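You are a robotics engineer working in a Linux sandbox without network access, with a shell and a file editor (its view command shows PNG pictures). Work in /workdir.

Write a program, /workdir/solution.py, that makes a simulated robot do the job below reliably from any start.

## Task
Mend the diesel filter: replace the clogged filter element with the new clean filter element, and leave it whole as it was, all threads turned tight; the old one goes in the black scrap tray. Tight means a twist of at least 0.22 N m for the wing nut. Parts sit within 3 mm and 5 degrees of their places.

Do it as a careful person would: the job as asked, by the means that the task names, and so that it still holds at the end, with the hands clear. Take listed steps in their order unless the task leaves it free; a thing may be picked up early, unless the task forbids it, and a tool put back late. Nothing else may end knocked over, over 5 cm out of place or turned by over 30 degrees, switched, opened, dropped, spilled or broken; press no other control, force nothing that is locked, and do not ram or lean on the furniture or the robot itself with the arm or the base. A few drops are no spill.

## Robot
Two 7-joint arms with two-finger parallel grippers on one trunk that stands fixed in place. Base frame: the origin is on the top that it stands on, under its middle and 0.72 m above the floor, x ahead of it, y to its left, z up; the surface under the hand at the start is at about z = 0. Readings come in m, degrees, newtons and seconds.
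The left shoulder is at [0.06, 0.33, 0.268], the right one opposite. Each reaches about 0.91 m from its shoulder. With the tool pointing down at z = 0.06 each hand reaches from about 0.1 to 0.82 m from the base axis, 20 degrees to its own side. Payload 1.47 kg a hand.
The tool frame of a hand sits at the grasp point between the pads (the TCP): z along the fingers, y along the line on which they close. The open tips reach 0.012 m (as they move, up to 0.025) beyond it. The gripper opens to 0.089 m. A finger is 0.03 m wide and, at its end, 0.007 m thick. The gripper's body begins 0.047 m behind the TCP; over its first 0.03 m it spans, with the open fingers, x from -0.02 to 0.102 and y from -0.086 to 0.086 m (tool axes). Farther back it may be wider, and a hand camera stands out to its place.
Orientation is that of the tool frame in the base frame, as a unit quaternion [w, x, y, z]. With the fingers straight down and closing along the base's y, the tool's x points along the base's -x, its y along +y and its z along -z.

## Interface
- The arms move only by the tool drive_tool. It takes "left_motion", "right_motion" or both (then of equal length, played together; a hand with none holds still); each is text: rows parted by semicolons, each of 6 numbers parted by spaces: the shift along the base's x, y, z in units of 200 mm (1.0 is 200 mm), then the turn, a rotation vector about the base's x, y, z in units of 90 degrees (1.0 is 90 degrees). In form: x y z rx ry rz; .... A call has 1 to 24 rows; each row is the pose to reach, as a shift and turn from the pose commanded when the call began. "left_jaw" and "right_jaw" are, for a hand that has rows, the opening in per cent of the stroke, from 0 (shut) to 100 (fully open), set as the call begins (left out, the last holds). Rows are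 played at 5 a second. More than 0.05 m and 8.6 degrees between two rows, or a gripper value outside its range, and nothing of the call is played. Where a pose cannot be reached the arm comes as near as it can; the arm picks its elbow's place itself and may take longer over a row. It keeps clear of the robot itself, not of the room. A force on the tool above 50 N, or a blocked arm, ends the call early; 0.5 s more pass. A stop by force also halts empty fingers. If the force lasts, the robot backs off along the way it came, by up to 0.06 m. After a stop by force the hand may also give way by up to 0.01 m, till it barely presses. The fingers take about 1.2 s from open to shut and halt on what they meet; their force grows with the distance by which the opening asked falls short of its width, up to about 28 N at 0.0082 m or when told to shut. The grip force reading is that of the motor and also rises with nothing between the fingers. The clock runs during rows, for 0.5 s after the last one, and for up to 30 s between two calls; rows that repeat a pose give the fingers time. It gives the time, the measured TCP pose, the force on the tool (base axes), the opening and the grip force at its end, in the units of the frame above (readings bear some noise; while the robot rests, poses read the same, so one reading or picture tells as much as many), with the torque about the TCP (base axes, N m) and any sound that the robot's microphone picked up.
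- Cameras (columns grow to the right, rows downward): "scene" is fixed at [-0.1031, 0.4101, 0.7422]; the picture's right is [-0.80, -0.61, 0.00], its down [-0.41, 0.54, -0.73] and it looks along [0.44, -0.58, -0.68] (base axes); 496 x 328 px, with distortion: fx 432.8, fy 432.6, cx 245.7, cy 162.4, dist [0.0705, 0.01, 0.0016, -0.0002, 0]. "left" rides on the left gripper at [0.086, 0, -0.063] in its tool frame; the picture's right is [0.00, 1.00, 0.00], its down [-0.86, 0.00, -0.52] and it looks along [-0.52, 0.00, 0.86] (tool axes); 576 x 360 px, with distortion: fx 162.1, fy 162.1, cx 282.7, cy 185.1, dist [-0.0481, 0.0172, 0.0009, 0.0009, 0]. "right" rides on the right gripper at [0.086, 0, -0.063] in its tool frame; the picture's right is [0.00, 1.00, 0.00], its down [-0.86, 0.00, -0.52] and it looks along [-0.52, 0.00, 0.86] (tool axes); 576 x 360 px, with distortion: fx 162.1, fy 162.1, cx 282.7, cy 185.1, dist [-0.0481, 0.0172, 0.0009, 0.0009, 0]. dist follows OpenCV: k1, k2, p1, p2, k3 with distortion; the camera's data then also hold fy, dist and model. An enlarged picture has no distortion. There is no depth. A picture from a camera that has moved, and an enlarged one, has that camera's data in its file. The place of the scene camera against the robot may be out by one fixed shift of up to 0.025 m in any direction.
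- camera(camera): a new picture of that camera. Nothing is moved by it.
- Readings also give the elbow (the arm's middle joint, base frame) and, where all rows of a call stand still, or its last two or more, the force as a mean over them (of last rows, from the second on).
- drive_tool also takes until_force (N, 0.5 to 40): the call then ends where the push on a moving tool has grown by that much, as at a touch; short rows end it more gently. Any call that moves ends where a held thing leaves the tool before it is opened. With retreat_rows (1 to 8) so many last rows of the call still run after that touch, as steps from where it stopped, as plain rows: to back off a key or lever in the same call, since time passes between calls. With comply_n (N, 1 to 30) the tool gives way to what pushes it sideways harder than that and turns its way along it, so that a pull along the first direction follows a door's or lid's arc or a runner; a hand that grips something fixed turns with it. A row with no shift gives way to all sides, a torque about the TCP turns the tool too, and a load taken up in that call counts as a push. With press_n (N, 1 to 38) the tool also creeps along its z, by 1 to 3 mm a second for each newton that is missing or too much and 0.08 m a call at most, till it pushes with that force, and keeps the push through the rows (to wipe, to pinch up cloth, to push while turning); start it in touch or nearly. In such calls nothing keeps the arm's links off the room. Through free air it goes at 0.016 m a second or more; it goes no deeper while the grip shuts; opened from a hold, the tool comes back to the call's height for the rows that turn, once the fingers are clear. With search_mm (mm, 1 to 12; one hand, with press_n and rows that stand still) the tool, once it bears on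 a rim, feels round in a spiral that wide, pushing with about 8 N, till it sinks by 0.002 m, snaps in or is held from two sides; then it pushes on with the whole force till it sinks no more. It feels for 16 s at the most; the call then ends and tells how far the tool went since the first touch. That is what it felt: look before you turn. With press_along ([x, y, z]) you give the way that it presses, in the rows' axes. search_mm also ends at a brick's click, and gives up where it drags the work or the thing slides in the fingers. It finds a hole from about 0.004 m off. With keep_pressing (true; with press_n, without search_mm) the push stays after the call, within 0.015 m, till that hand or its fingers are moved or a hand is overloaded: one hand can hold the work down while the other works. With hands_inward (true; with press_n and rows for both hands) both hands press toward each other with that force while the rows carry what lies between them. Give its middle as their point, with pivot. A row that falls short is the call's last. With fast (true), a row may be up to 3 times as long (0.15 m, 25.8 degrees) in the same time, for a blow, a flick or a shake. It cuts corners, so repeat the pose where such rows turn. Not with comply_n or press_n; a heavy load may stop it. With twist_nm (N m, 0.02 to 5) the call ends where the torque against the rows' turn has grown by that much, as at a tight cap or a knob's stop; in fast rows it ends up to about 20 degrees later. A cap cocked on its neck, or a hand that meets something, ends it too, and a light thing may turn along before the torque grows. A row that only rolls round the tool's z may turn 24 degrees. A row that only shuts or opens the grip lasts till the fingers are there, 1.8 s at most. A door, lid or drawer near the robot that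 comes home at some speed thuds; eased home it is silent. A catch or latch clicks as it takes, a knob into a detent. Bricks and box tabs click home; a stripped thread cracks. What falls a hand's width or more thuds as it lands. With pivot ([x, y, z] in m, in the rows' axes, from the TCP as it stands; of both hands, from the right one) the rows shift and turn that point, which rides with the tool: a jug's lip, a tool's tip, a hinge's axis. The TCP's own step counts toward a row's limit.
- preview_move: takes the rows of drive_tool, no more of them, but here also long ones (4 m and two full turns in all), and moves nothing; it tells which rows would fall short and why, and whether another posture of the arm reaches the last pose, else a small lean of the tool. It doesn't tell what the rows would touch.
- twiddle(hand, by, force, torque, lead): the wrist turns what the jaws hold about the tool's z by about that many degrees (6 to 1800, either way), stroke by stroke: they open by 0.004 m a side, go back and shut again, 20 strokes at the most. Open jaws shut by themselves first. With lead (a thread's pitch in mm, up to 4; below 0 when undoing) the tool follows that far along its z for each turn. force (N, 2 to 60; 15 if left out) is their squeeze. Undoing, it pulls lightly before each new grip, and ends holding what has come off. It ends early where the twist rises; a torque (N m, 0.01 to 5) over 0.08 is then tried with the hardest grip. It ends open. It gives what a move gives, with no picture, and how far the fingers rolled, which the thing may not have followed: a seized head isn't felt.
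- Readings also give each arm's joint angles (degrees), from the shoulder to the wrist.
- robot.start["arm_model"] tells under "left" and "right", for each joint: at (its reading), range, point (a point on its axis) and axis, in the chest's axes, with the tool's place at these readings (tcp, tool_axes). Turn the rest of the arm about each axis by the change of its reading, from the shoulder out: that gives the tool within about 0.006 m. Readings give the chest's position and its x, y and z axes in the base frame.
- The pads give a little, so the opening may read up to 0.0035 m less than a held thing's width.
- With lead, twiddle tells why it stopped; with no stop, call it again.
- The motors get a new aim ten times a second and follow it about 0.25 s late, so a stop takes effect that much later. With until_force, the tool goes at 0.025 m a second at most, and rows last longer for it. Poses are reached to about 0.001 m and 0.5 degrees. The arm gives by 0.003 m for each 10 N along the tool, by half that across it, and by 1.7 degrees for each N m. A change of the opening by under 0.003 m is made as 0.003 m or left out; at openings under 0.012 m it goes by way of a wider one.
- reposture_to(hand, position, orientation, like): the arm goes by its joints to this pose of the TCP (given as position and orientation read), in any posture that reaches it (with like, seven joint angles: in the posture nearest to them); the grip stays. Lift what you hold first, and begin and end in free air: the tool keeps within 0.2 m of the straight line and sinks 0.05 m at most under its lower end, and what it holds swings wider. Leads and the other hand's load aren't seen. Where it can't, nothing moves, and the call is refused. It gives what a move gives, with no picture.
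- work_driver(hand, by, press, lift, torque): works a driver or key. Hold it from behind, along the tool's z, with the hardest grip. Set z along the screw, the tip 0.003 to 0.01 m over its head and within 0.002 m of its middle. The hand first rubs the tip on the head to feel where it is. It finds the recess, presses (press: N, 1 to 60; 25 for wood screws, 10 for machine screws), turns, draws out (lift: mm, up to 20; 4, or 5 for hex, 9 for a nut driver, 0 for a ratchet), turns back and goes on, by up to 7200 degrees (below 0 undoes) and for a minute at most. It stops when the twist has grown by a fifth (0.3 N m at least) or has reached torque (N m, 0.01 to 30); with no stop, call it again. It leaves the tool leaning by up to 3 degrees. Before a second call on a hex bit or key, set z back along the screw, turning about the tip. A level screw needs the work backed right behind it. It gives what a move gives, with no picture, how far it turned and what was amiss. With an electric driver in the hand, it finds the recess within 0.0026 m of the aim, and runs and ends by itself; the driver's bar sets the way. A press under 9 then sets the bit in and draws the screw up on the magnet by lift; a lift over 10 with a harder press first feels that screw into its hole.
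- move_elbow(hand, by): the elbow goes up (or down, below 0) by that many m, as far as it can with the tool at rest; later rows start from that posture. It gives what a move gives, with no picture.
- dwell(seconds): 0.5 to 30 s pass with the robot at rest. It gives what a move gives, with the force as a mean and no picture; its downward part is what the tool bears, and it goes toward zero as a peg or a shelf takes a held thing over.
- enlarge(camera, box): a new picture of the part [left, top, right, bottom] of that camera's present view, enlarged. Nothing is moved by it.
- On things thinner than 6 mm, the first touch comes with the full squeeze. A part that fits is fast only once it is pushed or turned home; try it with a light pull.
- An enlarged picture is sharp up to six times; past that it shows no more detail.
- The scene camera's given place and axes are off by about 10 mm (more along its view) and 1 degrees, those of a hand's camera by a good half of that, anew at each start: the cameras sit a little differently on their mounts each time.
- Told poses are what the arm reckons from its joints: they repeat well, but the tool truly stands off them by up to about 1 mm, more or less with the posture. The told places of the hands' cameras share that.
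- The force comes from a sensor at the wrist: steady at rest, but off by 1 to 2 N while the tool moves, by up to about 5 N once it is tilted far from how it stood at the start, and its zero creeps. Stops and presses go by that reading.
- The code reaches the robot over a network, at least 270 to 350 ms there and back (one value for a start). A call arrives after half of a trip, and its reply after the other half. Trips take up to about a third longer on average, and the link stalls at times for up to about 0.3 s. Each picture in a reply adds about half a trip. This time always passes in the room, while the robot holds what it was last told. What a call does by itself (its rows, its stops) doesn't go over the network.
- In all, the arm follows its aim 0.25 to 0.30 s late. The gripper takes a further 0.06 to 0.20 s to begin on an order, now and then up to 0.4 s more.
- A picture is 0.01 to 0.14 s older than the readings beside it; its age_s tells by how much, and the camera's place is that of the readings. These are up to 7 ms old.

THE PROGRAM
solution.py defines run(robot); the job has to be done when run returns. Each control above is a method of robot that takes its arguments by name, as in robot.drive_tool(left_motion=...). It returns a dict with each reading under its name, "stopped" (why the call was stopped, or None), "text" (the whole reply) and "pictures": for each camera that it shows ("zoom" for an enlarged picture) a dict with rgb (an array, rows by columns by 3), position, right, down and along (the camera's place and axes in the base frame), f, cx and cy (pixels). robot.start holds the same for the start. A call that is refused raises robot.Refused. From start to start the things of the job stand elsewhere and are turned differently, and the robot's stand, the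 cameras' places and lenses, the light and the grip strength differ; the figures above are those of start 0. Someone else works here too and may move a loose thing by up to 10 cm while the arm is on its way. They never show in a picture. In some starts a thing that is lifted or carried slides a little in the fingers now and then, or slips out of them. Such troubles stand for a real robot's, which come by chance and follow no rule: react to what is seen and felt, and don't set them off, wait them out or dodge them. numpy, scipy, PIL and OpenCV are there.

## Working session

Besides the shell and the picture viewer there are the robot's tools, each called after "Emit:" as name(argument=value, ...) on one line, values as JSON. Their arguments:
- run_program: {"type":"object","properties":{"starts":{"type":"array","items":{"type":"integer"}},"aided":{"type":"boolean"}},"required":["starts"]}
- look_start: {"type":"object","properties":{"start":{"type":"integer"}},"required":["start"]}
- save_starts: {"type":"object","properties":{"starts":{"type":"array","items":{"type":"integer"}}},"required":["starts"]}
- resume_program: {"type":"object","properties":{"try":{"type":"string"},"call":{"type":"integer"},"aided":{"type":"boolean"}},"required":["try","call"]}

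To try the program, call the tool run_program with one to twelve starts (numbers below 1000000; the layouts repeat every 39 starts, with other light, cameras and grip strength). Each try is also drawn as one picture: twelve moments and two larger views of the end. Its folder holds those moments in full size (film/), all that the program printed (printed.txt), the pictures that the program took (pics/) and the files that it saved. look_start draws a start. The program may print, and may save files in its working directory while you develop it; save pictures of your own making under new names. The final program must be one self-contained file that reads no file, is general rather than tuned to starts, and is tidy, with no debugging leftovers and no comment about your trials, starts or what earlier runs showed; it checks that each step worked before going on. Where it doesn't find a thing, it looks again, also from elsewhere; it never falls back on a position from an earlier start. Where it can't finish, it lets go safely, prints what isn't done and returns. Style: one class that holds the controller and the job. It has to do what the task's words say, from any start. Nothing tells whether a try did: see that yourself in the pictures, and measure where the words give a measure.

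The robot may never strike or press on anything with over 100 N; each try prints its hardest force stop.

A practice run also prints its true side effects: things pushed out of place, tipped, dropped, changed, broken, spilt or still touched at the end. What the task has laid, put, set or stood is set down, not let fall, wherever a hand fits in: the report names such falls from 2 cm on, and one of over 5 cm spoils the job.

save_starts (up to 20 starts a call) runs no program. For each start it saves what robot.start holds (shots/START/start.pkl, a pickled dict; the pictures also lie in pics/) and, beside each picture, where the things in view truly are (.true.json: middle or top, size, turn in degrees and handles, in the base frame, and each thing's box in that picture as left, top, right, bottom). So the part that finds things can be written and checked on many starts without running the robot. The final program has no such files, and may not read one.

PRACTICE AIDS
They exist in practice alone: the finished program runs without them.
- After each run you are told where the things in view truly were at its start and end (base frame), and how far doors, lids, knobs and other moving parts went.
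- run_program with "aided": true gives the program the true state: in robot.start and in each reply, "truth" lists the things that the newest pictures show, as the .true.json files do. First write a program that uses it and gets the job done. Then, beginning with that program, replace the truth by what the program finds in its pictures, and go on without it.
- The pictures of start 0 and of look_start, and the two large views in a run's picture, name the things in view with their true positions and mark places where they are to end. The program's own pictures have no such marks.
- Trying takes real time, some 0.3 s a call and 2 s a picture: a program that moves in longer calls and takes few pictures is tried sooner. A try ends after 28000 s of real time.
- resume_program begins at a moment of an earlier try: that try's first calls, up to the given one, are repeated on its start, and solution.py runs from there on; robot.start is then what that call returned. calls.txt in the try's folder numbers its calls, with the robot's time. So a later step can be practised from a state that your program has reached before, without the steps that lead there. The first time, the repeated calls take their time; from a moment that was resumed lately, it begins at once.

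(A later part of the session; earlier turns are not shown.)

```bash
cd /workdir && wc -l src/*.py && cat src/a_head.py
```

```text
  395 src/a_head.py
  270 src/b_vision.py
  802 src/c_job.py
 1467 total
"""Replace the clogged element of the diesel filter.

The filter is a stack on a centre stud: element, brass clamp cup, lid, wing nut. The robot unscrews the nut, lays
nut, lid and cup on the bench, sets the old element in the scrap tray, threads the new element, cup, lid and nut
back on, and tightens the nut against the wrist's torque sensor. Things are found by their colours and measured by
fitting the edges of their shapes to enlarged hand camera pictures. Lengths are in m and angles in degrees.
"""
from itertools import product
from types import SimpleNamespace

import cv2
import numpy as np
from scipy.optimize import least_squares
from scipy.spatial import ConvexHull
from scipy.spatial.transform import Rotation

UP = np.array([0.0, 0.0, 1.0])

# The robot.
SHOULDERS = {"right": np.array([0.06, -0.33, 0.268]), "left": np.array([0.06, 0.33, 0.268])}
SIDES = {"right": 1, "left": -1}
UPPER_ARM, FOREARM, WRIST_OFFSET, HAND_LENGTH = 0.2977, 0.3511, 0.076, 0.2468
SHORTEST_REACH, LONGEST_REACH = 0.135, 0.633    # shoulder to wrist
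LARGEST_ROLL = 150
ROW_UNITS = np.array([0.2] * 3 + [90] * 3)
STROKE = 0.0888             # the gripper's full opening
FINGER_TIPS = 0.025         # how far the finger tips reach beyond the TCP at most
PAD = 0.015                 # half the width of a finger
POLE = np.array([(0, 0, 0.03, 0.055), (0.035, 0, 0.1, 0.032), (-0.02, 0, 0.1, 0.035), (-0.09, 0, 0.1, 0.035),
                 (-0.12, 0, 0.79, 0.07)] + [(0.02 - 0.21 * z, 0, z, 0.025) for z in np.arange(0.14, 0.76, 0.035)])
FOLDING = [(0.3, 30, 0.42), (0.2, 65, 0.63), (0.2, 160, 0.63)]    # radius, bearing, height: from ready to at rest

# The job.
STUD_TOP = 0.152
THREAD_START = 0.1425       # where the nut's base rests before the thread takes it
PITCH = 0.00125
TIGHT = 0.4                 # N m, well over the 0.22 that is asked
FIRM = 0.3                  # N m, enough where further turning adds no more
CRUISE = 0.18               # whatever hangs lowest from the hand travels at this height
KEEP_HAND = 0.015           # hands are changed only for this much more clearance
TALL = 0.275                # the height given to whatever hides the bench, such as the leaflet
ROOMY = 0.035               # more clearance than this is no better
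LEAST_TILT, LARGEST_TILT = -33, 60      # beyond these the camera or the wrist would meet the bench
LEANS = (0, -20, 20, -33, 33)           # tilts of the tool for getting a part out of a narrow place
SURE = 0.48                 # a fit with this score ends a search
NUT_GAP = 0.058             # the open fingers pass the wings
TRIES = 8
STAND_OFF = 0.045           # a laden hand stays back by this much to see past its load
LOOKOUTS = np.array([(0.30, -0.12, 0.42), (0.27, 0.10, 0.42), (0.34, -0.32, 0.42), (0.22, -0.02, 0.45),
                     (0.44, -0.20, 0.42), (0.26, 0.24, 0.42)])
CALIBRATION = [(0, 0, 0.3, 0), (0.03, 0.07, 0.22, 0), (0, 0, 0.205, 90), (0, 0, 0.205, 0), (0.03, -0.05, 0.205, -45),
               (0, 0, 0.205, -90)]      # views of the filter: back from it, aside, height, roll
FUMBLING = [np.zeros(3)] + [radius * np.array([np.cos(k * 2.4), np.sin(k * 2.4), 0])
                            for k, radius in enumerate(np.linspace(0.001, 0.002, 5))]    # offsets to try on the stud
MAP = np.stack(np.meshgrid(np.arange(-0.3, 1.1, 0.01), np.arange(-1.1, 0.7, 0.01), [0.0], indexing="ij"), -1)[:, :, 0]
SECTION_CELL = 0.00025


# ---------------------------------------------------------------- geometry

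def unit(vectors):
    return vectors / (np.linalg.norm(vectors, axis=-1, keepdims=True) + 1e-12)


def wrap(angle):
    return (angle + 180) % 360 - 180


def turn(axis, angle):
    return Rotation.from_rotvec(np.radians(angle) * np.asarray(axis, float)).as_matrix()


def heading(vector):
    return np.degrees(np.arctan2(vector[..., 1], vector[..., 0]))


def direction(angle):
    return np.stack([np.cos(np.radians(angle)), np.sin(np.radians(angle)), np.zeros_like(angle, float)], -1)


def spread_out(points, distance, count):
    """The first so many of the points, leaving out those within that distance of an earlier one."""
    kept = []
    for point in points:
        if len(kept) < count and all(np.linalg.norm(point - other) > distance for other in kept):
            kept.append(point)
    return kept


def stances_at(places, yaws, tilt=0):
    """A stance is a pose of the tool: x, y, z, yaw and tilt. These are all that join the places with the yaws."""
    return np.array([[*place, yaw, tilt] for place in np.atleast_2d(places) for yaw in yaws], float)


def tool_axes(stances):
    """Fingers down, turned by the yaw, then tilted about the closing line (above 0: the camera goes up)."""
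    return Rotation.from_euler("ZY", stances[..., 3:] + (0, 180), degrees=True).as_matrix()


def shifted(stances, shift):
    return stances + shift @ np.eye(3, 5)


def drawn_back(stances, distance):
    return shifted(stances, -distance * tool_axes(stances)[..., 2])


def roll_at(hand, stances):
    """The roll of the wrist; it is 0 where the camera stands on the side away from the shoulder."""
    return wrap(heading(stances[..., :3] - SHOULDERS[hand]) - 180 - stances[..., 3])


def yaw_at(hand, place, roll):
    return heading(place - SHOULDERS[hand]) - 180 - roll


def polar_stance(hand, radius, bearing, height):
    """A stance given from the shoulder, its bearing counted toward the other arm, with no roll."""
    bearing *= SIDES[hand]
    return np.r_[(SHOULDERS[hand] + radius * direction(bearing))[:2], height, bearing - 180, 0]


def arm_plane(hand, stances):
    """The arm's bearing, and its elbow and wrist (out, up) in the upright plane through the shoulder."""
    along = tool_axes(stances)[..., 2]
    flange = stances[..., :3] - HAND_LENGTH * along - SHOULDERS[hand]
    out = direction(heading(flange))
    wrist = flange - WRIST_OFFSET * unit(np.cross(np.cross(out, UP), along))
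    wrist = np.stack([np.sum(wrist * out, -1), wrist[..., 2]], -1)
    span = np.linalg.norm(wrist, axis=-1)
    cosine = (UPPER_ARM ** 2 + span ** 2 - FOREARM ** 2) / (2 * UPPER_ARM * span)
    lean = np.arctan2(wrist[..., 0], wrist[..., 1]) - np.arccos(np.clip(cosine, -1, 1))
    return heading(flange), UPPER_ARM * np.stack([np.sin(lean), np.cos(lean)], -1), wrist


def upright_joints(hand, stances):
    """The joint angles with the whole arm in one upright plane; a sideways lean of the tool is left out."""
    bearing, elbow, wrist = arm_plane(hand, stances)
    shoulder = heading(elbow[..., ::-1]) - 10.2
    forearm = heading((wrist - elbow)[..., ::-1]) + 12.8
    roll = roll_at(hand, stances)
    bend = 180 - forearm - stances[..., 4] * np.cos(np.radians(roll))
    return wrap(np.stack([SIDES[hand] * bearing, shoulder, 0 * roll, forearm - shoulder, 0 * roll, bend, SIDES[hand] * roll], -1))


def points_outward(hand, stances):
    """Whether the fingers point straight away from the shoulder. The arm gets there by its joints, as on the way the
    hand lines up with the forearm."""
    return (stances[..., 4] > 10) & (abs(roll_at(hand, stances)) < 4)


def strains_wrist(hand, stances):
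    """Whether the wrist would roll too far, or the forearm turn too far about itself for a sideways lean."""
    roll, tilt = roll_at(hand, stances), stances[:, 4]
    twisted = abs(tilt * np.sin(np.radians(roll))) > 1.7 * upright_joints(hand, stances)[:, 5]
    return (abs(roll) > LARGEST_ROLL) | (twisted & (abs(tilt) > 10) & ~points_outward(hand, stances))


def arm_balls(hand, stances):
    """Balls (x, y, z, radius) that cover the arm, for each stance: the first five stay near the shoulder."""
    bearing, elbow, wrist = arm_plane(hand, stances)
    out, aside = direction(bearing), direction(bearing - 90 * SIDES[hand])
    origin = 0 * elbow
    forearm = wrist - elbow
    joints = [(origin - (0, 0.21), 0, 0.06), (origin - (0, 0.11), 0, 0.05), (origin, 0, 0.06), (origin, -0.085, 0.052),
              (0.3 * elbow, -0.06, 0.05), (0.65 * elbow, 0, 0.06), (elbow, 0, 0.052), (elbow, 0.075, 0.05),
              (elbow + 0.4 * forearm, 0.01, 0.06), (elbow + 0.75 * forearm, 0.055, 0.045), (wrist, 0.075, 0.04),
              (wrist, 0, 0.045)]
    return np.stack([np.c_[SHOULDERS[hand] + at[:, :1] * out + at[:, 1:] * UP + offset * aside, np.full(len(at), radius)]
                     for at, offset, radius in joints], 1)


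def hand_balls(stances, gap, load=()):
    """Balls that cover the gripper, its camera and its load, for each stance: the first eight are clear of the tips."""
    finger = [(0, 0.02, -0.11, 0.042), (0, 0.045 + gap / 4, -0.055, 0.022), (0, gap / 2 + 0.012, -0.018, 0.018),
              (-0.007, gap / 2 + 0.003, 0.014, 0.01), (0.007, gap / 2 + 0.003, 0.014, 0.01)]
    balls = np.array([(0.086, 0, -0.066, 0.02), (0.06, 0, -0.11, 0.016), (0, 0, -0.18, 0.047), (0, 0, -0.25, 0.047),
                      *[(x, side * y, z, radius) for x, y, z, radius in finger for side in (-1, 1)], *load])
    centres = stances[:, None, :3] + np.einsum("nij,bj->nbi", tool_axes(stances), balls[:, :3])
    return np.dstack([centres, np.broadcast_to(balls[:, 3], centres.shape[:2])])


def gaps_to_balls(balls, others):
    """For each stance, the least gap between its balls and the others."""
    apart = np.linalg.norm(balls[..., :, None, :3] - others[..., None, :, :3], axis=-1)
    return (apart - balls[..., :, None, 3] - others[..., None, :, 3]).min((-1, -2))


def gaps_to_posts(balls, posts):
    """For each stance, the least gap between its balls and upright posts (x, y, radius, top)."""
    aside = np.hypot(balls[..., :1] - posts[:, 0], balls[..., 1:2] - posts[:, 1]) - posts[:, 2]
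    above = balls[..., 2:3] - posts[:, 3]
    apart = np.hypot(np.maximum(aside, 0), np.maximum(above, 0)) + np.minimum(np.maximum(aside, above), 0)
    return (apart - balls[..., 3:]).min((-1, -2), initial=1)


def within_reach(hand, stances):
    """The stances, drawn in toward the shoulder where the arm could not stretch so far."""
    bearing, _, wrist = arm_plane(hand, stances)
    excess = wrist[:, 0] - np.sqrt(np.maximum(LONGEST_REACH ** 2 - wrist[:, 1] ** 2, 0))
    return np.c_[stances[:, :3] - np.maximum(excess, 0)[:, None] * direction(bearing), stances[:, 3:]]


def route(hand, start, goal, height, swing):
    """Legs of stances: up, across and down. Across runs straight (swing 0) or round the shoulder (swing 1), and
    comes in several legs where the wrist rolls far."""
    ends = np.array([start, goal])
    outs = ends[:, :3] - SHOULDERS[hand]
    radius, bearing = np.linspace(*np.c_[np.hypot(outs[:, 0], outs[:, 1]), heading(outs)], 20).T
    across = np.linspace(start, goal, 20)
    across[:, :3] += swing * (SHOULDERS[hand] + radius[:, None] * direction(bearing) - across[:, :3])
    across[:, 2] = height
    pieces = np.array_split(across, 1 + int(abs(roll_at(hand, goal) - roll_at(hand, start)) / 80))
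    return [within_reach(hand, leg) for leg in (np.linspace(start, across[0], 8), *pieces, np.linspace(across[-1], goal, 8))]


def spaced(stances, step):
    """Stances along a way, no more than a step and 7.5 degrees apart; the first is left out."""
    stances = np.c_[stances[:, :3], np.unwrap(stances[:, 3], period=360), stances[:, 4]]
    moves = np.diff(stances, axis=0)
    sizes = np.maximum(np.linalg.norm(moves[:, :3], axis=1) / step, np.linalg.norm(moves[:, 3:], axis=1) / 7.5)
    progress = np.r_[0, np.cumsum(sizes)]
    marks = np.linspace(0, progress[-1], int(progress[-1]) + 2)[1:]
    return np.stack([np.interp(marks, progress, column) for column in stances.T], 1)


# ---------------------------------------------------------------- shapes

def make_body(profiles, blocks):
    """The edges of a body made of turned profiles (r, z; counter-clockwise) and convex blocks, given in mm."""
    edges, walls, planes = [], [], []
    section = np.zeros((680, 200), np.uint8)
    for profile in profiles:
        line = np.array(profile, float) / 1000
        cv2.fillPoly(section, [np.rint(line / SECTION_CELL).astype(np.int32)], 1)
        sides = np.roll(line, -1, 0) - line
        normals = unit(sides)[:, ::-1] * (1, -1)
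        for i, (r, z) in enumerate(line):
            if r > 0:
                out = direction(np.linspace(0, 360, 24 + int(r * 1500), endpoint=False))
                faces = [out * nr + UP * nz for nr, nz in normals[[i - 1, i]]]
                edges.append(np.stack([out * r + UP * z, np.cross(UP, out), *faces], 1))
            if r + abs(sides[i, 0]) > 0 and abs(normals[i, 0]) > 0.1:
                count = int(np.linalg.norm(sides[i]) * 500) + 1
                walls += [[*(line[i] + sides[i] * (k + 0.5) / count), *normals[i]] for k in range(count)]
    for block in blocks:
        hull = ConvexHull(np.array(block, float) / 1000)
        planes.append(np.unique(hull.equations.round(6), axis=0))
        for face, others in enumerate(hull.neighbors):
            for k, other in enumerate(others):
                n1, n2 = hull.equations[[face, other], :3]
                if face < other and n1 @ n2 < 0.999:
                    a, b = hull.points[np.delete(hull.simplices[face], k)]
                    count = int(np.sqrt(np.linalg.norm(b - a) * 4500)) + 1
                    edges.append([[a + (b - a) * (i + 0.5) / count, unit(b - a), n1, n2] for i in range(count)])
    return SimpleNamespace(edges=np.concatenate(edges), walls=np.reshape(walls, (-1, 4)), planes=planes,
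                           section=cv2.erode(section, np.ones((3, 3), np.uint8)))


def make_thing(label, colours, profiles=(), blocks=(), tilts=(0,), posts=(), **facts):
    body = make_body(profiles, blocks)
    points = body.edges[:, 0]
    return SimpleNamespace(label=label, colours=colours, profiles=profiles, blocks=blocks, body=body, points=points,
                           tilts=tilts, posts=posts,
                           radius=np.hypot(points[:, 0], points[:, 1]).max(), height=points[:, 2].max(), **facts)


def slab(half_length, half_width, height):
    return [(x * half_length, y * half_width, z) for x in (-1, 1) for y in (-1, 1) for z in (0, height)]


BOWL = [(0, 8), (8, 8), (33, 20), (38.6, 51.5), (38.6, 53.5), (32, 53.5), (32, 22), (4, 22), (4, 150.7), (3, 152), (0, 152)]
ELEMENT = [(5.1, 0), (27, 0), (27, 3), (26.3, 3), (26.3, 71), (27, 71), (27, 75), (5.1, 75)]
CUP = [(5, 0), (20, 0), (20, 4), (12, 4), (12, 16), (5, 16)]
LID = [(4.4, 0), (31, 0), (31, 8), (39, 8), (39, 10.5), (34.5, 10.5), (34.5, 58), (34, 65), (29, 72), (15.2, 74),
       (15.2, 89), (4.4, 89)]
HUB = [(4.4, 0), (9, 0), (9, 12), (4.4, 12)]
WING = [(4.6, 12), (15.5, 23), (21, 22.6), (22.7, 14.4), (8.5, 0.2)]
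FILTER_POSTS = [(0, 0, 0.104, 0), (0, 0, 0.04, 0.054), (0, 0, 0.006, STUD_TOP),
                *[(x, 0, 0.013, 0.045) for x in (-0.08, -0.055, 0.055, 0.08)],
                *[(0.023 * x, 0.022 * y, 0.018, 0.007) for x in range(-3, 4) for y in range(-2, 3)]]
TRAY_POSTS = [(0, 0, 0.096, 0), *[(0.0114 * x, 0.0106 * y, 0.004, 0.04) for x in range(-6, 7) for y in range(-6, 7)
                                  if 6 in (abs(x), abs(y))]]

# seat: the height of a part's base on the stud; grip: the TCP over that base; width: the gap between the pads;
# tilts: those at which it can come to rest; rights: a tilt from which it falls back upright; waist: where on its axis
# it is taken when it has fallen over, and its width there; tops: the ends that may come up, as yaws of the tool from
# that axis; leans: tilts of the tool for taking it where it stands in a narrow place.
THINGS = {
    "filter": make_thing("filter", ("blue", "red"), [BOWL], [slab(85, 60, 7)], posts=FILTER_POSTS, floor=0.007),
    "tray": make_thing("scrap tray", ("dark",), [], [slab(70, 65, 40)], posts=TRAY_POSTS, floor=0.0045),
    "old": make_thing("clogged element", ("dark",), [ELEMENT], seat=0.022, grip=0.0855, width=0.053,
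                      tilts=(0, 90), rights=90, waist=(0.0375, 0.053), tops=(180, 0), leans=LEANS[1:]),
    "new": make_thing("clean element", ("yellow", "pale"), [ELEMENT], seat=0.022, grip=0.0855, width=0.053,
                      tilts=(0, 90), rights=10, waist=(0.0375, 0.053), tops=(180, 0), leans=LEANS[1:]),
    "cup": make_thing("clamp cup", ("yellow",), [CUP], seat=0.097, grip=0.030, width=0.0235,
                      tilts=(0, 123, 180), rights=40, waist=(0.002, 0.04), tops=(180,), leans=LEANS),
    "lid": make_thing("lid", ("red",), [LID], seat=0.046, grip=0.0995, width=0.029,
                      tilts=(0, 93, 134), rights=10, waist=(0.04, 0.069), tops=(180,), leans=()),
    "nut": make_thing("wing nut", ("grey",), [HUB], [[(side * x, y, z) for x, z in WING for y in (-1.9, 1.9)] for side in (-1, 1)],
                      seat=0.135, grip=0.0265, width=0.0175, tilts=(0, 90, 123, 180), rights=30, waist=(0.0144, 0.045), tops=(180,), leans=LEANS),
}
# Where a part does not stand out by its colour: on which thing, and at which points of it.
HIDING_PLACES = {"old": ("tray", np.array([(0, 0, 0.03)])),
                 "nut": ("filter", np.array([(x, y, 0.018) for x in (-0.045, 0.045) for y in (-0.04, 0.04)]))}


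def filter_body(stack):
    """The bowl with the given parts seated on its stud; the nut is left out, as it turns."""
    parts = [THINGS[name] for name in stack if name != "nut"]
    seated = [np.add(profile, (0, 1000 * part.seat)) for part in parts for profile in part.profiles]
    return make_body([BOWL] + seated, THINGS["filter"].blocks)


def make_pose(place, axes):
    return SimpleNamespace(place=place, axes=axes)


def middle_of(thing, pose):
    return pose.place + pose.axes[:, 2] * thing.height / 2


def points_of(thing, pose):
    return thing.points @ pose.axes.T + pose.place


def bottom_of(thing, pose):
    return points_of(thing, pose)[:, 2].min()


def tilt_of(pose):
    return np.degrees(np.arccos(np.clip(pose.axes[2, 2], -1, 1)))


def is_upright(pose):
    return tilt_of(pose) < 15


def posts_of(thing, pose):
    """Upright posts (x, y, radius, top) that cover a thing; the first spans all of its footprint."""
    if thing.posts:
        return [(*(pose.place + pose.axes @ (x, y, 0))[:2], radius, top) for x, y, radius, top in thing.posts]
    middle, points = middle_of(thing, pose)[:2], points_of(thing, pose)
    return [(*middle, np.linalg.norm(points[:, :2] - middle, axis=1).max(), points[:, 2].max())]


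def waist_stances(thing, pose, yaws, tilt, over_ground):
    """Stances that have a part's waist deep between the pads, with the finger tips at least so far over the ground."""
    height, width = thing.waist
    waist = pose.place + height * pose.axes[:, 2]
    depth = min((waist[2] - bottom_of(thing, pose) - over_ground) / direction(abs(tilt)).sum(), PAD)
    tips = FINGER_TIPS + 0.0004 - 2.5 * (width - 0.018) ** 2
    stances = stances_at(waist, yaws, tilt)
    return shifted(stances, tool_axes(stances) @ (np.sign(tilt) * (PAD - depth), 0, depth - tips))


def make_hold(stances, width, release, purpose):
    """A way to take a part: the stances for it, the width between the pads, the tool's tilt for setting the part
    down, and what the hold is good for: fitting the part, righting it or merely moving it."""
    return SimpleNamespace(stances=stances, width=width, release=release, purpose=purpose)


def holds(thing, pose):
    """The ways to take a part in that pose, the most useful first."""
    axis, tilt, width = pose.axes[:, 2], tilt_of(pose), thing.waist[1]
    all_round, both_ways = np.arange(0, 360, 10), np.array([0, 180])
    yaws = heading(pose.axes[:, 0]) + (both_ways if thing.blocks else all_round)
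    if is_upright(pose):
        first = make_hold(stances_at(pose.place + thing.grip * axis, yaws), thing.width, 0, "fitting")
    else:
        yaws = yaws + 90 if tilt > 165 else heading(axis) + thing.tops
        in_one_go = tilt - thing.rights < LARGEST_TILT - LEAST_TILT + 10
        turning = max(tilt - (thing.rights if in_one_go else max(rest for rest in thing.tilts if rest < tilt - 10)), 0)
        lean = np.clip(min(LARGEST_TILT - turning, 90 - tilt), LEAST_TILT, 0)
        first = make_hold(waist_stances(thing, pose, yaws, lean, -0.0005), width, min(lean + turning, LARGEST_TILT), "righting")
    yaws = all_round if is_upright(pose) or thing.height < width else heading(axis) + both_ways
    return [first] + [make_hold(waist_stances(thing, pose, yaws, lean, 0.009), width, lean, "moving")
                      for lean in (thing.leans if is_upright(pose) else LEANS)]


def resting_poses(thing, point, tilt):
    """The poses in which a thing can rest at that tilt with its middle over a point of the surface under it."""
    if tilt % 180:
        rolls = (72, 90, 108) if thing.blocks and tilt == 90 else (90,)
        choices = [turn(UP, yaw) @ turn((0, 1, 0), tilt) @ turn(UP, roll) for yaw in range(0, 360, 15) for roll in rolls]
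    else:
        choices = [turn(UP, yaw) @ turn((0, 1, 0), tilt) for yaw in (range(0, 180, 6) if thing.blocks else (0,))]
    return [(point - np.r_[axes[:2, 2] * thing.height / 2, (thing.points @ axes[2]).min()], axes) for axes in choices]


def lies_over(point, thing, pose):
    """Whether a point is over the footprint of the tray or of the filter's plate."""
    return np.all(abs((point - pose.place) @ pose.axes)[:2] < np.max(thing.blocks[0], 0)[:2] / 1000)
```

```bash
cd /workdir && cat src/b_vision.py
```

```text
# ---------------------------------------------------------------- pictures

def make_view(picture, tcp, tool, gap, mount):
    view = SimpleNamespace(picture=picture, tcp=tcp, tool=tool, gap=gap, cache={})
    view.size = np.array(picture["rgb"].shape[1::-1])
    view.image = cv2.GaussianBlur(np.sqrt(picture["rgb"].astype(np.float32) / 255), (0, 0), 0.8)
    return aim(view, mount)


def told_mount(picture, tcp, tool):
    """A mount is a camera's pose in the tool's frame: its position and a rotation vector."""
    axes = np.array([picture[key] for key in ("right", "down", "along")])
    return np.r_[(picture["position"] - tcp) @ tool, Rotation.from_matrix((axes @ tool).T).as_rotvec()]


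def aim(view, mount):
    view.mount, view.eye = mount, view.tcp + view.tool @ mount[:3]
    view.axes = (view.tool @ Rotation.from_rotvec(mount[3:]).as_matrix()).T
    return view


def project(view, points):
    seen = (points - view.eye) @ view.axes.T
    x, y = np.moveaxis(seen[..., :2] / np.maximum(seen[..., 2:], 1e-3), -1, 0)
    picture = view.picture
    if picture.get("dist") is not None:
        k1, k2, p1, p2, k3 = picture["dist"]
        r2 = np.minimum(x * x + y * y, 6.0)
        gain = 1 + r2 * (k1 + r2 * (k2 + r2 * k3))
        x, y = x * gain + 2 * p1 * x * y + p2 * (r2 + 2 * x * x), y * gain + p1 * (r2 + 2 * y * y) + 2 * p2 * x * y
    return np.stack([picture["cx"] + picture["f"] * x, picture["cy"] + picture.get("fy", picture["f"]) * y], -1)


def on_level(view, pixel, height):
    """Where the ray through a pixel meets the level plane at that height."""
    picture = view.picture
    lens = np.array([[picture["f"], 0, picture["cx"]], [0, picture.get("fy", picture["f"]), picture["cy"]], [0, 0, 1]])
    dist = None if picture.get("dist") is None else np.array(picture["dist"], float)
    ray = np.r_[cv2.undistortPoints(np.array([[pixel]], float), lens, dist)[0, 0], 1] @ view.axes
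    return view.eye + ray * (height - view.eye[2]) / min(ray[2], -1e-3)


def sample(image, pixels):
    pixels = np.clip(pixels, -10, 5000).astype(np.float32)
    return cv2.remap(image, pixels[..., 0], pixels[..., 1], cv2.INTER_LINEAR)


def square(size):
    return np.ones((size, size), np.uint8)


def colours(view):
    """Masks of the colours in a view, judged against the green of the bench."""
    if "colours" not in view.cache:
        logs = np.log(cv2.GaussianBlur(view.picture["rgb"].astype(np.float32), (0, 0), 0.9) + 4)
        tones = np.dstack([logs[..., 0] - logs[..., 1], logs[..., 2] - logs[..., 1], logs[..., 1]])
        green = (tones[..., 0] + tones[..., 1] < -0.25) & (abs(tones[..., 0] - tones[..., 1]) < 0.4)
        bench_tone = np.median(tones[green], 0) if green.sum() > 500 else (-0.22, -0.22, 4.6)
        red, blue, light = np.moveaxis(tones - bench_tone, -1, 0)
        bench = (red + blue < 0.26) & (abs(red - blue) < 0.3)
        grey = ~bench & (red - blue > -0.45) & (red - blue < 0.6)
        masks = dict(bench=bench, grey=grey, dark=grey & (light < -0.15), pale=grey & (light > 0), blue=blue - red > 0.55,
                     red=(red > 0.85) & (red + blue > 0.3), yellow=(red - blue > 0.65) & (red + blue <= 0.3))
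        view.cache["colours"] = {name: mask.astype(np.uint8) for name, mask in masks.items()}
    return view.cache["colours"]


def silhouette(view, thing, pose):
    """The mask of a thing's convex outline, and the area of that outline, also beyond the picture."""
    hull = cv2.convexHull(np.clip(project(view, points_of(thing, pose)), -2000, 2000).astype(np.int32))
    return cv2.fillConvexPoly(np.zeros(view.size[::-1], np.uint8), hull, 1), max(cv2.contourArea(hull), 1)


def colour_share(view, thing, pose):
    """The share of a thing's outline that is filled with its own colours."""
    inside, area = silhouette(view, thing, pose)
    return sum((colours(view)[colour] & inside).sum() for colour in thing.colours) / area


def patches(view, thing, known, covered):
    """Where the middle of a thing may be: at patches of its colours, of about its size, that are no part of the known
    things and have bench or those things round them. A second pass cuts out the covered points of the bench, which
    parts a thing from a like-coloured one that it has fallen against."""
    masks, found = colours(view), []
    ground, taken, cut = masks["bench"].astype(float), np.zeros_like(masks["bench"]), np.zeros_like(masks["bench"])
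    columns, rows = np.clip(project(view, covered), 0, view.size - 1).round().astype(int).T
    cut[rows, columns] = 1
    for name, pose in known.items():
        inside = cv2.dilate(silhouette(view, THINGS[name], pose)[0], square(5))
        ground = np.maximum(ground, 0.4 * inside)
        if name != "filter":
            taken |= inside & (masks["dark"] if name == "tray" else 1)
    full = max(2 * thing.radius, thing.height) * 2 * thing.radius
    for colour, left_out in product(thing.colours, (taken, taken | cv2.dilate(cut, square(5)))):
        mask = cv2.morphologyEx(masks[colour] & (1 - left_out), cv2.MORPH_CLOSE, square(3))
        count, labels, stats, centres = cv2.connectedComponentsWithStats(mask)
        for label in np.flatnonzero(stats[1:count, cv2.CC_STAT_AREA] >= 10) + 1:
            point = on_level(view, centres[label], 0.005 if colour == "blue" else 0.55 * thing.height)
            area = stats[label, cv2.CC_STAT_AREA] * ((point - view.eye) @ view.axes[2] / view.picture["f"]) ** 2
            if 0.04 * full < area < 2.5 * full and -0.1 < point[0] < 0.85 and -0.85 < point[1] < 0.55:
                patch = (labels == label).astype(np.uint8)
                ring = cv2.dilate(patch, square(15)) > cv2.dilate(patch, square(7))
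                merit = ground[ring].mean() * min(area / (0.25 * full), 1)
                if merit > 0.03:
                    found.append((merit, point))
    return spread_out([point for _, point in sorted(found, key=lambda patch: -patch[0])], thing.radius, 6)


def bare_bench(view, points):
    return sample(cv2.morphologyEx(colours(view)["bench"], cv2.MORPH_OPEN, square(7)), project(view, points)) > 0


def find_walls(bare):
    """The two walls of the corner, as the square pair of lines that the bench runs along: rows of nx, ny, offset."""
    _, labels, stats, _ = cv2.connectedComponentsWithStats(cv2.morphologyEx(bare.astype(np.uint8), cv2.MORPH_OPEN, square(3)))
    cells = MAP[(labels > 0) & (stats[labels, cv2.CC_STAT_AREA] > 400)][:, :2]
    if len(cells) == 0:
        raise RuntimeError("the bench is not to be seen")

    def corner(angle):
        normals = direction(np.array([angle, angle - 90]))[:, :2]
        depth = cells @ normals.T
        return np.sum(depth > depth.max(0) - 0.025), np.c_[normals, np.sort(depth, 0)[-20] + 0.005]

    return max((corner(angle) for angle in range(-20, 66)), key=lambda found: found[0])[1]


# ---------------------------------------------------------------- fitting shapes to pictures

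def outline(view, body, place, axes):
    """The edges of a body that the view sees: points and directions, in the body's frame."""
    eye = (view.eye - place) @ axes
    points, tangents, n1, n2 = body.edges.transpose(1, 0, 2)
    front1, front2 = (np.sum((eye - points) * normal, 1) > 0 for normal in (n1, n2))
    keep = (front1 != front2) | (front1 & (np.sum(n1 * n2, 1) < 0.8))
    points, tangents = [points[keep]], [tangents[keep]]

    r, z, nr, nz = body.walls.T
    cosine = (nr * r - nz * (eye[2] - z)) / (nr * np.hypot(*eye[:2]) + 1e-12)
    keep = abs(cosine) < 1
    for side in (-1, 1):
        out = direction(heading(eye) + side * np.degrees(np.arccos(cosine[keep])))
        points.append(out * r[keep, None] + UP * z[keep, None])
        tangents.append(UP * nr[keep, None] - out * nz[keep, None])
    points, tangents = np.concatenate(points), np.concatenate(tangents)

    rays = points[:, None] + unit(eye - points)[:, None] * np.geomspace(0.001, 0.14, 40)[:, None]
    rows = np.clip(rays[..., 2] / SECTION_CELL + 0.5, 0, body.section.shape[0] - 1).astype(int)
    columns = np.minimum(np.hypot(rays[..., 0], rays[..., 1]) / SECTION_CELL + 0.5, body.section.shape[1] - 1).astype(int)
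    hidden = (body.section[rows, columns] > 0) & (rays[..., 2] > 0)
    for planes in body.planes:
        hidden |= (rays @ planes[:, :3].T + planes[:, 3]).max(-1) < -0.0002
    x, y, z = np.moveaxis((rays @ axes.T + place - view.tcp) @ view.tool, -1, 0)
    hidden |= (abs(x) < 0.017) & (z < FINGER_TIPS) & (z > -0.06) & (abs(abs(y) - view.gap / 2 - 0.006) < 0.0068)
    pixels = project(view, points @ axes.T + place)
    keep = ~hidden.any(1) & ((pixels > 4) & (pixels < view.size - 5)).all(1)
    return points[keep], tangents[keep]


def seen_edges(view, body, place, axes):
    """The visible edge points of a body, with their pixels and the normals to them in the picture."""
    points, tangents = outline(view, body, place, axes)
    world = points @ axes.T + place
    pixels = project(view, world)
    along = unit(project(view, world + 1e-4 * tangents @ axes.T) - pixels)
    return points, pixels, along[:, ::-1] * (-1, 1)


def edge_field(view, blur):
    """For each pixel, the direction of the colour edge there, as a double-angle vector of length up to 1."""
    if blur not in view.cache:
        gx, gy = (cv2.Sobel(view.image, -1, *order, scale=1 / 8) for order in ((1, 0), (0, 1)))
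        xx, yy, xy = (gx * gx).sum(2), (gy * gy).sum(2), (gx * gy).sum(2)
        view.cache[blur] = cv2.GaussianBlur(np.dstack([xx - yy, 2 * xy]) / (xx + yy + 0.02 ** 2)[..., None], (0, 0), blur)
    return view.cache[blur]


def agreement(view, body, place, axes, shifts=((0, 0, 0),), blur=0.7):
    """How well the picture's edges bear the body out (up to 1), for each shift of its place."""
    points, _, normals = seen_edges(view, body, place, axes)
    if len(points) < 40:
        return np.zeros(len(shifts))
    thin = slice(None, None, 1 + len(points) // 250)
    nx, ny = normals[thin].T
    field = sample(edge_field(view, blur), project(view, points[thin] @ axes.T + place + np.array(shifts)[:, None]))
    return np.mean(field[..., 0] * (nx * nx - ny * ny) + field[..., 1] * 2 * nx * ny, 1)


def match_edges(view, body, place, axes, reach):
    """For each edge point of the body, the picture's edge within so many pixels, with a weight."""
    points, pixels, normals = seen_edges(view, body, place, axes)
    if len(points) == 0:
        return points, pixels, normals, np.zeros(0)
    steps = np.arange(-reach - 1, reach + 1.01, 0.5)
    lines = pixels[:, None] + steps[:, None] * normals[:, None]
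    shades = sum(sample(view.image, lines + k * normals[:, None, ::-1] * (-1, 1)) for k in (-1, 0, 1)) / 3
    slope = np.linalg.norm(shades[:, 2:] - shades[:, :-2], axis=2)
    before, here, after = slope[:, :-2], slope[:, 1:-1], slope[:, 2:]
    merit = np.minimum(here, 0.06) * (here >= before) * (here > after) * np.exp(-(steps[2:-2] / reach) ** 2)
    best = np.arange(len(points)), merit.argmax(1)
    bend = np.maximum(2 * here[best] - before[best] - after[best], 1e-6)
    offset = steps[2:-2][best[1]] + np.clip(0.25 * (after[best] - before[best]) / bend, -0.25, 0.25)
    weight = np.clip((here[best] - 0.008) / 0.03, 0, 1) * (merit[best] > 0)
    return points, pixels + offset[:, None] * normals, normals, weight


def misfit(view, matches, place, axes):
    points, pixels, normals, weight = matches
    return np.sum((project(view, points @ axes.T + place) - pixels) * normals, 1) * weight


def refine(view, body, place, axes, slack, reaches=(4, 3, 2)):
    """Fit a pose to the edges. Slack is how far it may give: along x, y, z in m, and about them in degrees."""
    slack = np.array(slack, float)
    free = np.flatnonzero(slack)

    def moved(x):
        change = np.zeros(6)
        change[free] = x * slack[free]
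        return place + change[:3], Rotation.from_rotvec(change[3:], degrees=True).as_matrix() @ axes

    x = np.zeros(len(free))
    for reach in reaches:
        matches = match_edges(view, body, *moved(x), reach)
        x = least_squares(lambda x: np.r_[misfit(view, matches, *moved(x)), x], x, loss="cauchy", f_scale=reach / 3, max_nfev=12).x
    place, axes = moved(x)
    return SimpleNamespace(place=place, axes=axes, score=agreement(view, body, place, axes)[0])


def locate(view, body, poses, reach, slack, lifts=(0,)):
    """Search round each pose, sideways within reach and at the given lifts, then refine the best finds."""
    pixel = np.linalg.norm(poses[0][0] - view.eye) / view.picture["f"]
    step = max(2 * pixel, reach / 16)
    line = np.arange(-round(reach / step), round(reach / step) + 1) * step
    shifts = np.array([(x, y, z) for x in line for y in line for z in lifts])
    blur = round(max(1.5, 0.6 * step / pixel))
    finds = []
    for place, axes in poses:
        scores = agreement(view, body, place, axes, shifts, blur)
        finds.append((scores.max(), place + shifts[scores.argmax()], axes))
    finds.sort(key=lambda find: -find[0])
    fits = [refine(view, body, place, axes, slack, (2 * blur + 2, 4, 3, 2)) for _, place, axes in finds[:3]]
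    return max(fits, key=lambda fit: fit.score)


def calibrate(views, body, place, axes):
    """The camera's true mount, and the pose of a standing body, from several views of that body."""
    told = views[0].mount
    fits = [locate(view, body, [(place, axes)], 0.02, (0.02, 0.02, 0.01, 1, 1, 6), (-0.008, 0, 0.008)) for view in views]
    poses = [(fit.place, fit.axes) for fit in fits]
    scale = np.array([0.005] * 3 + [0.01] * 3 + [0.02, 0.02, 10])

    def unpack(x):
        for view in views:
            aim(view, told + x[:6] * scale[:6])
        return place + np.r_[x[6:8] * scale[6:8], 0], turn(UP, x[8] * scale[8]) @ axes

    def residuals(x, matches):
        pose = unpack(x)
        return np.concatenate([misfit(view, match, *pose) for view, match in zip(views, matches)] + [x])

    x = np.zeros(9)
    for reach in (3, 4, 3, 2):
        matches = [match_edges(view, body, *pose, reach) for view, pose in zip(views, poses)]
        x = least_squares(residuals, x, args=(matches,), loss="cauchy", f_scale=reach / 3, max_nfev=25).x
        poses = [unpack(x)] * len(views)
    score = min(agreement(view, body, *poses[0])[0] for view in views)
    return views[0].mount, SimpleNamespace(place=poses[0][0], axes=poses[0][1], score=score)
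```

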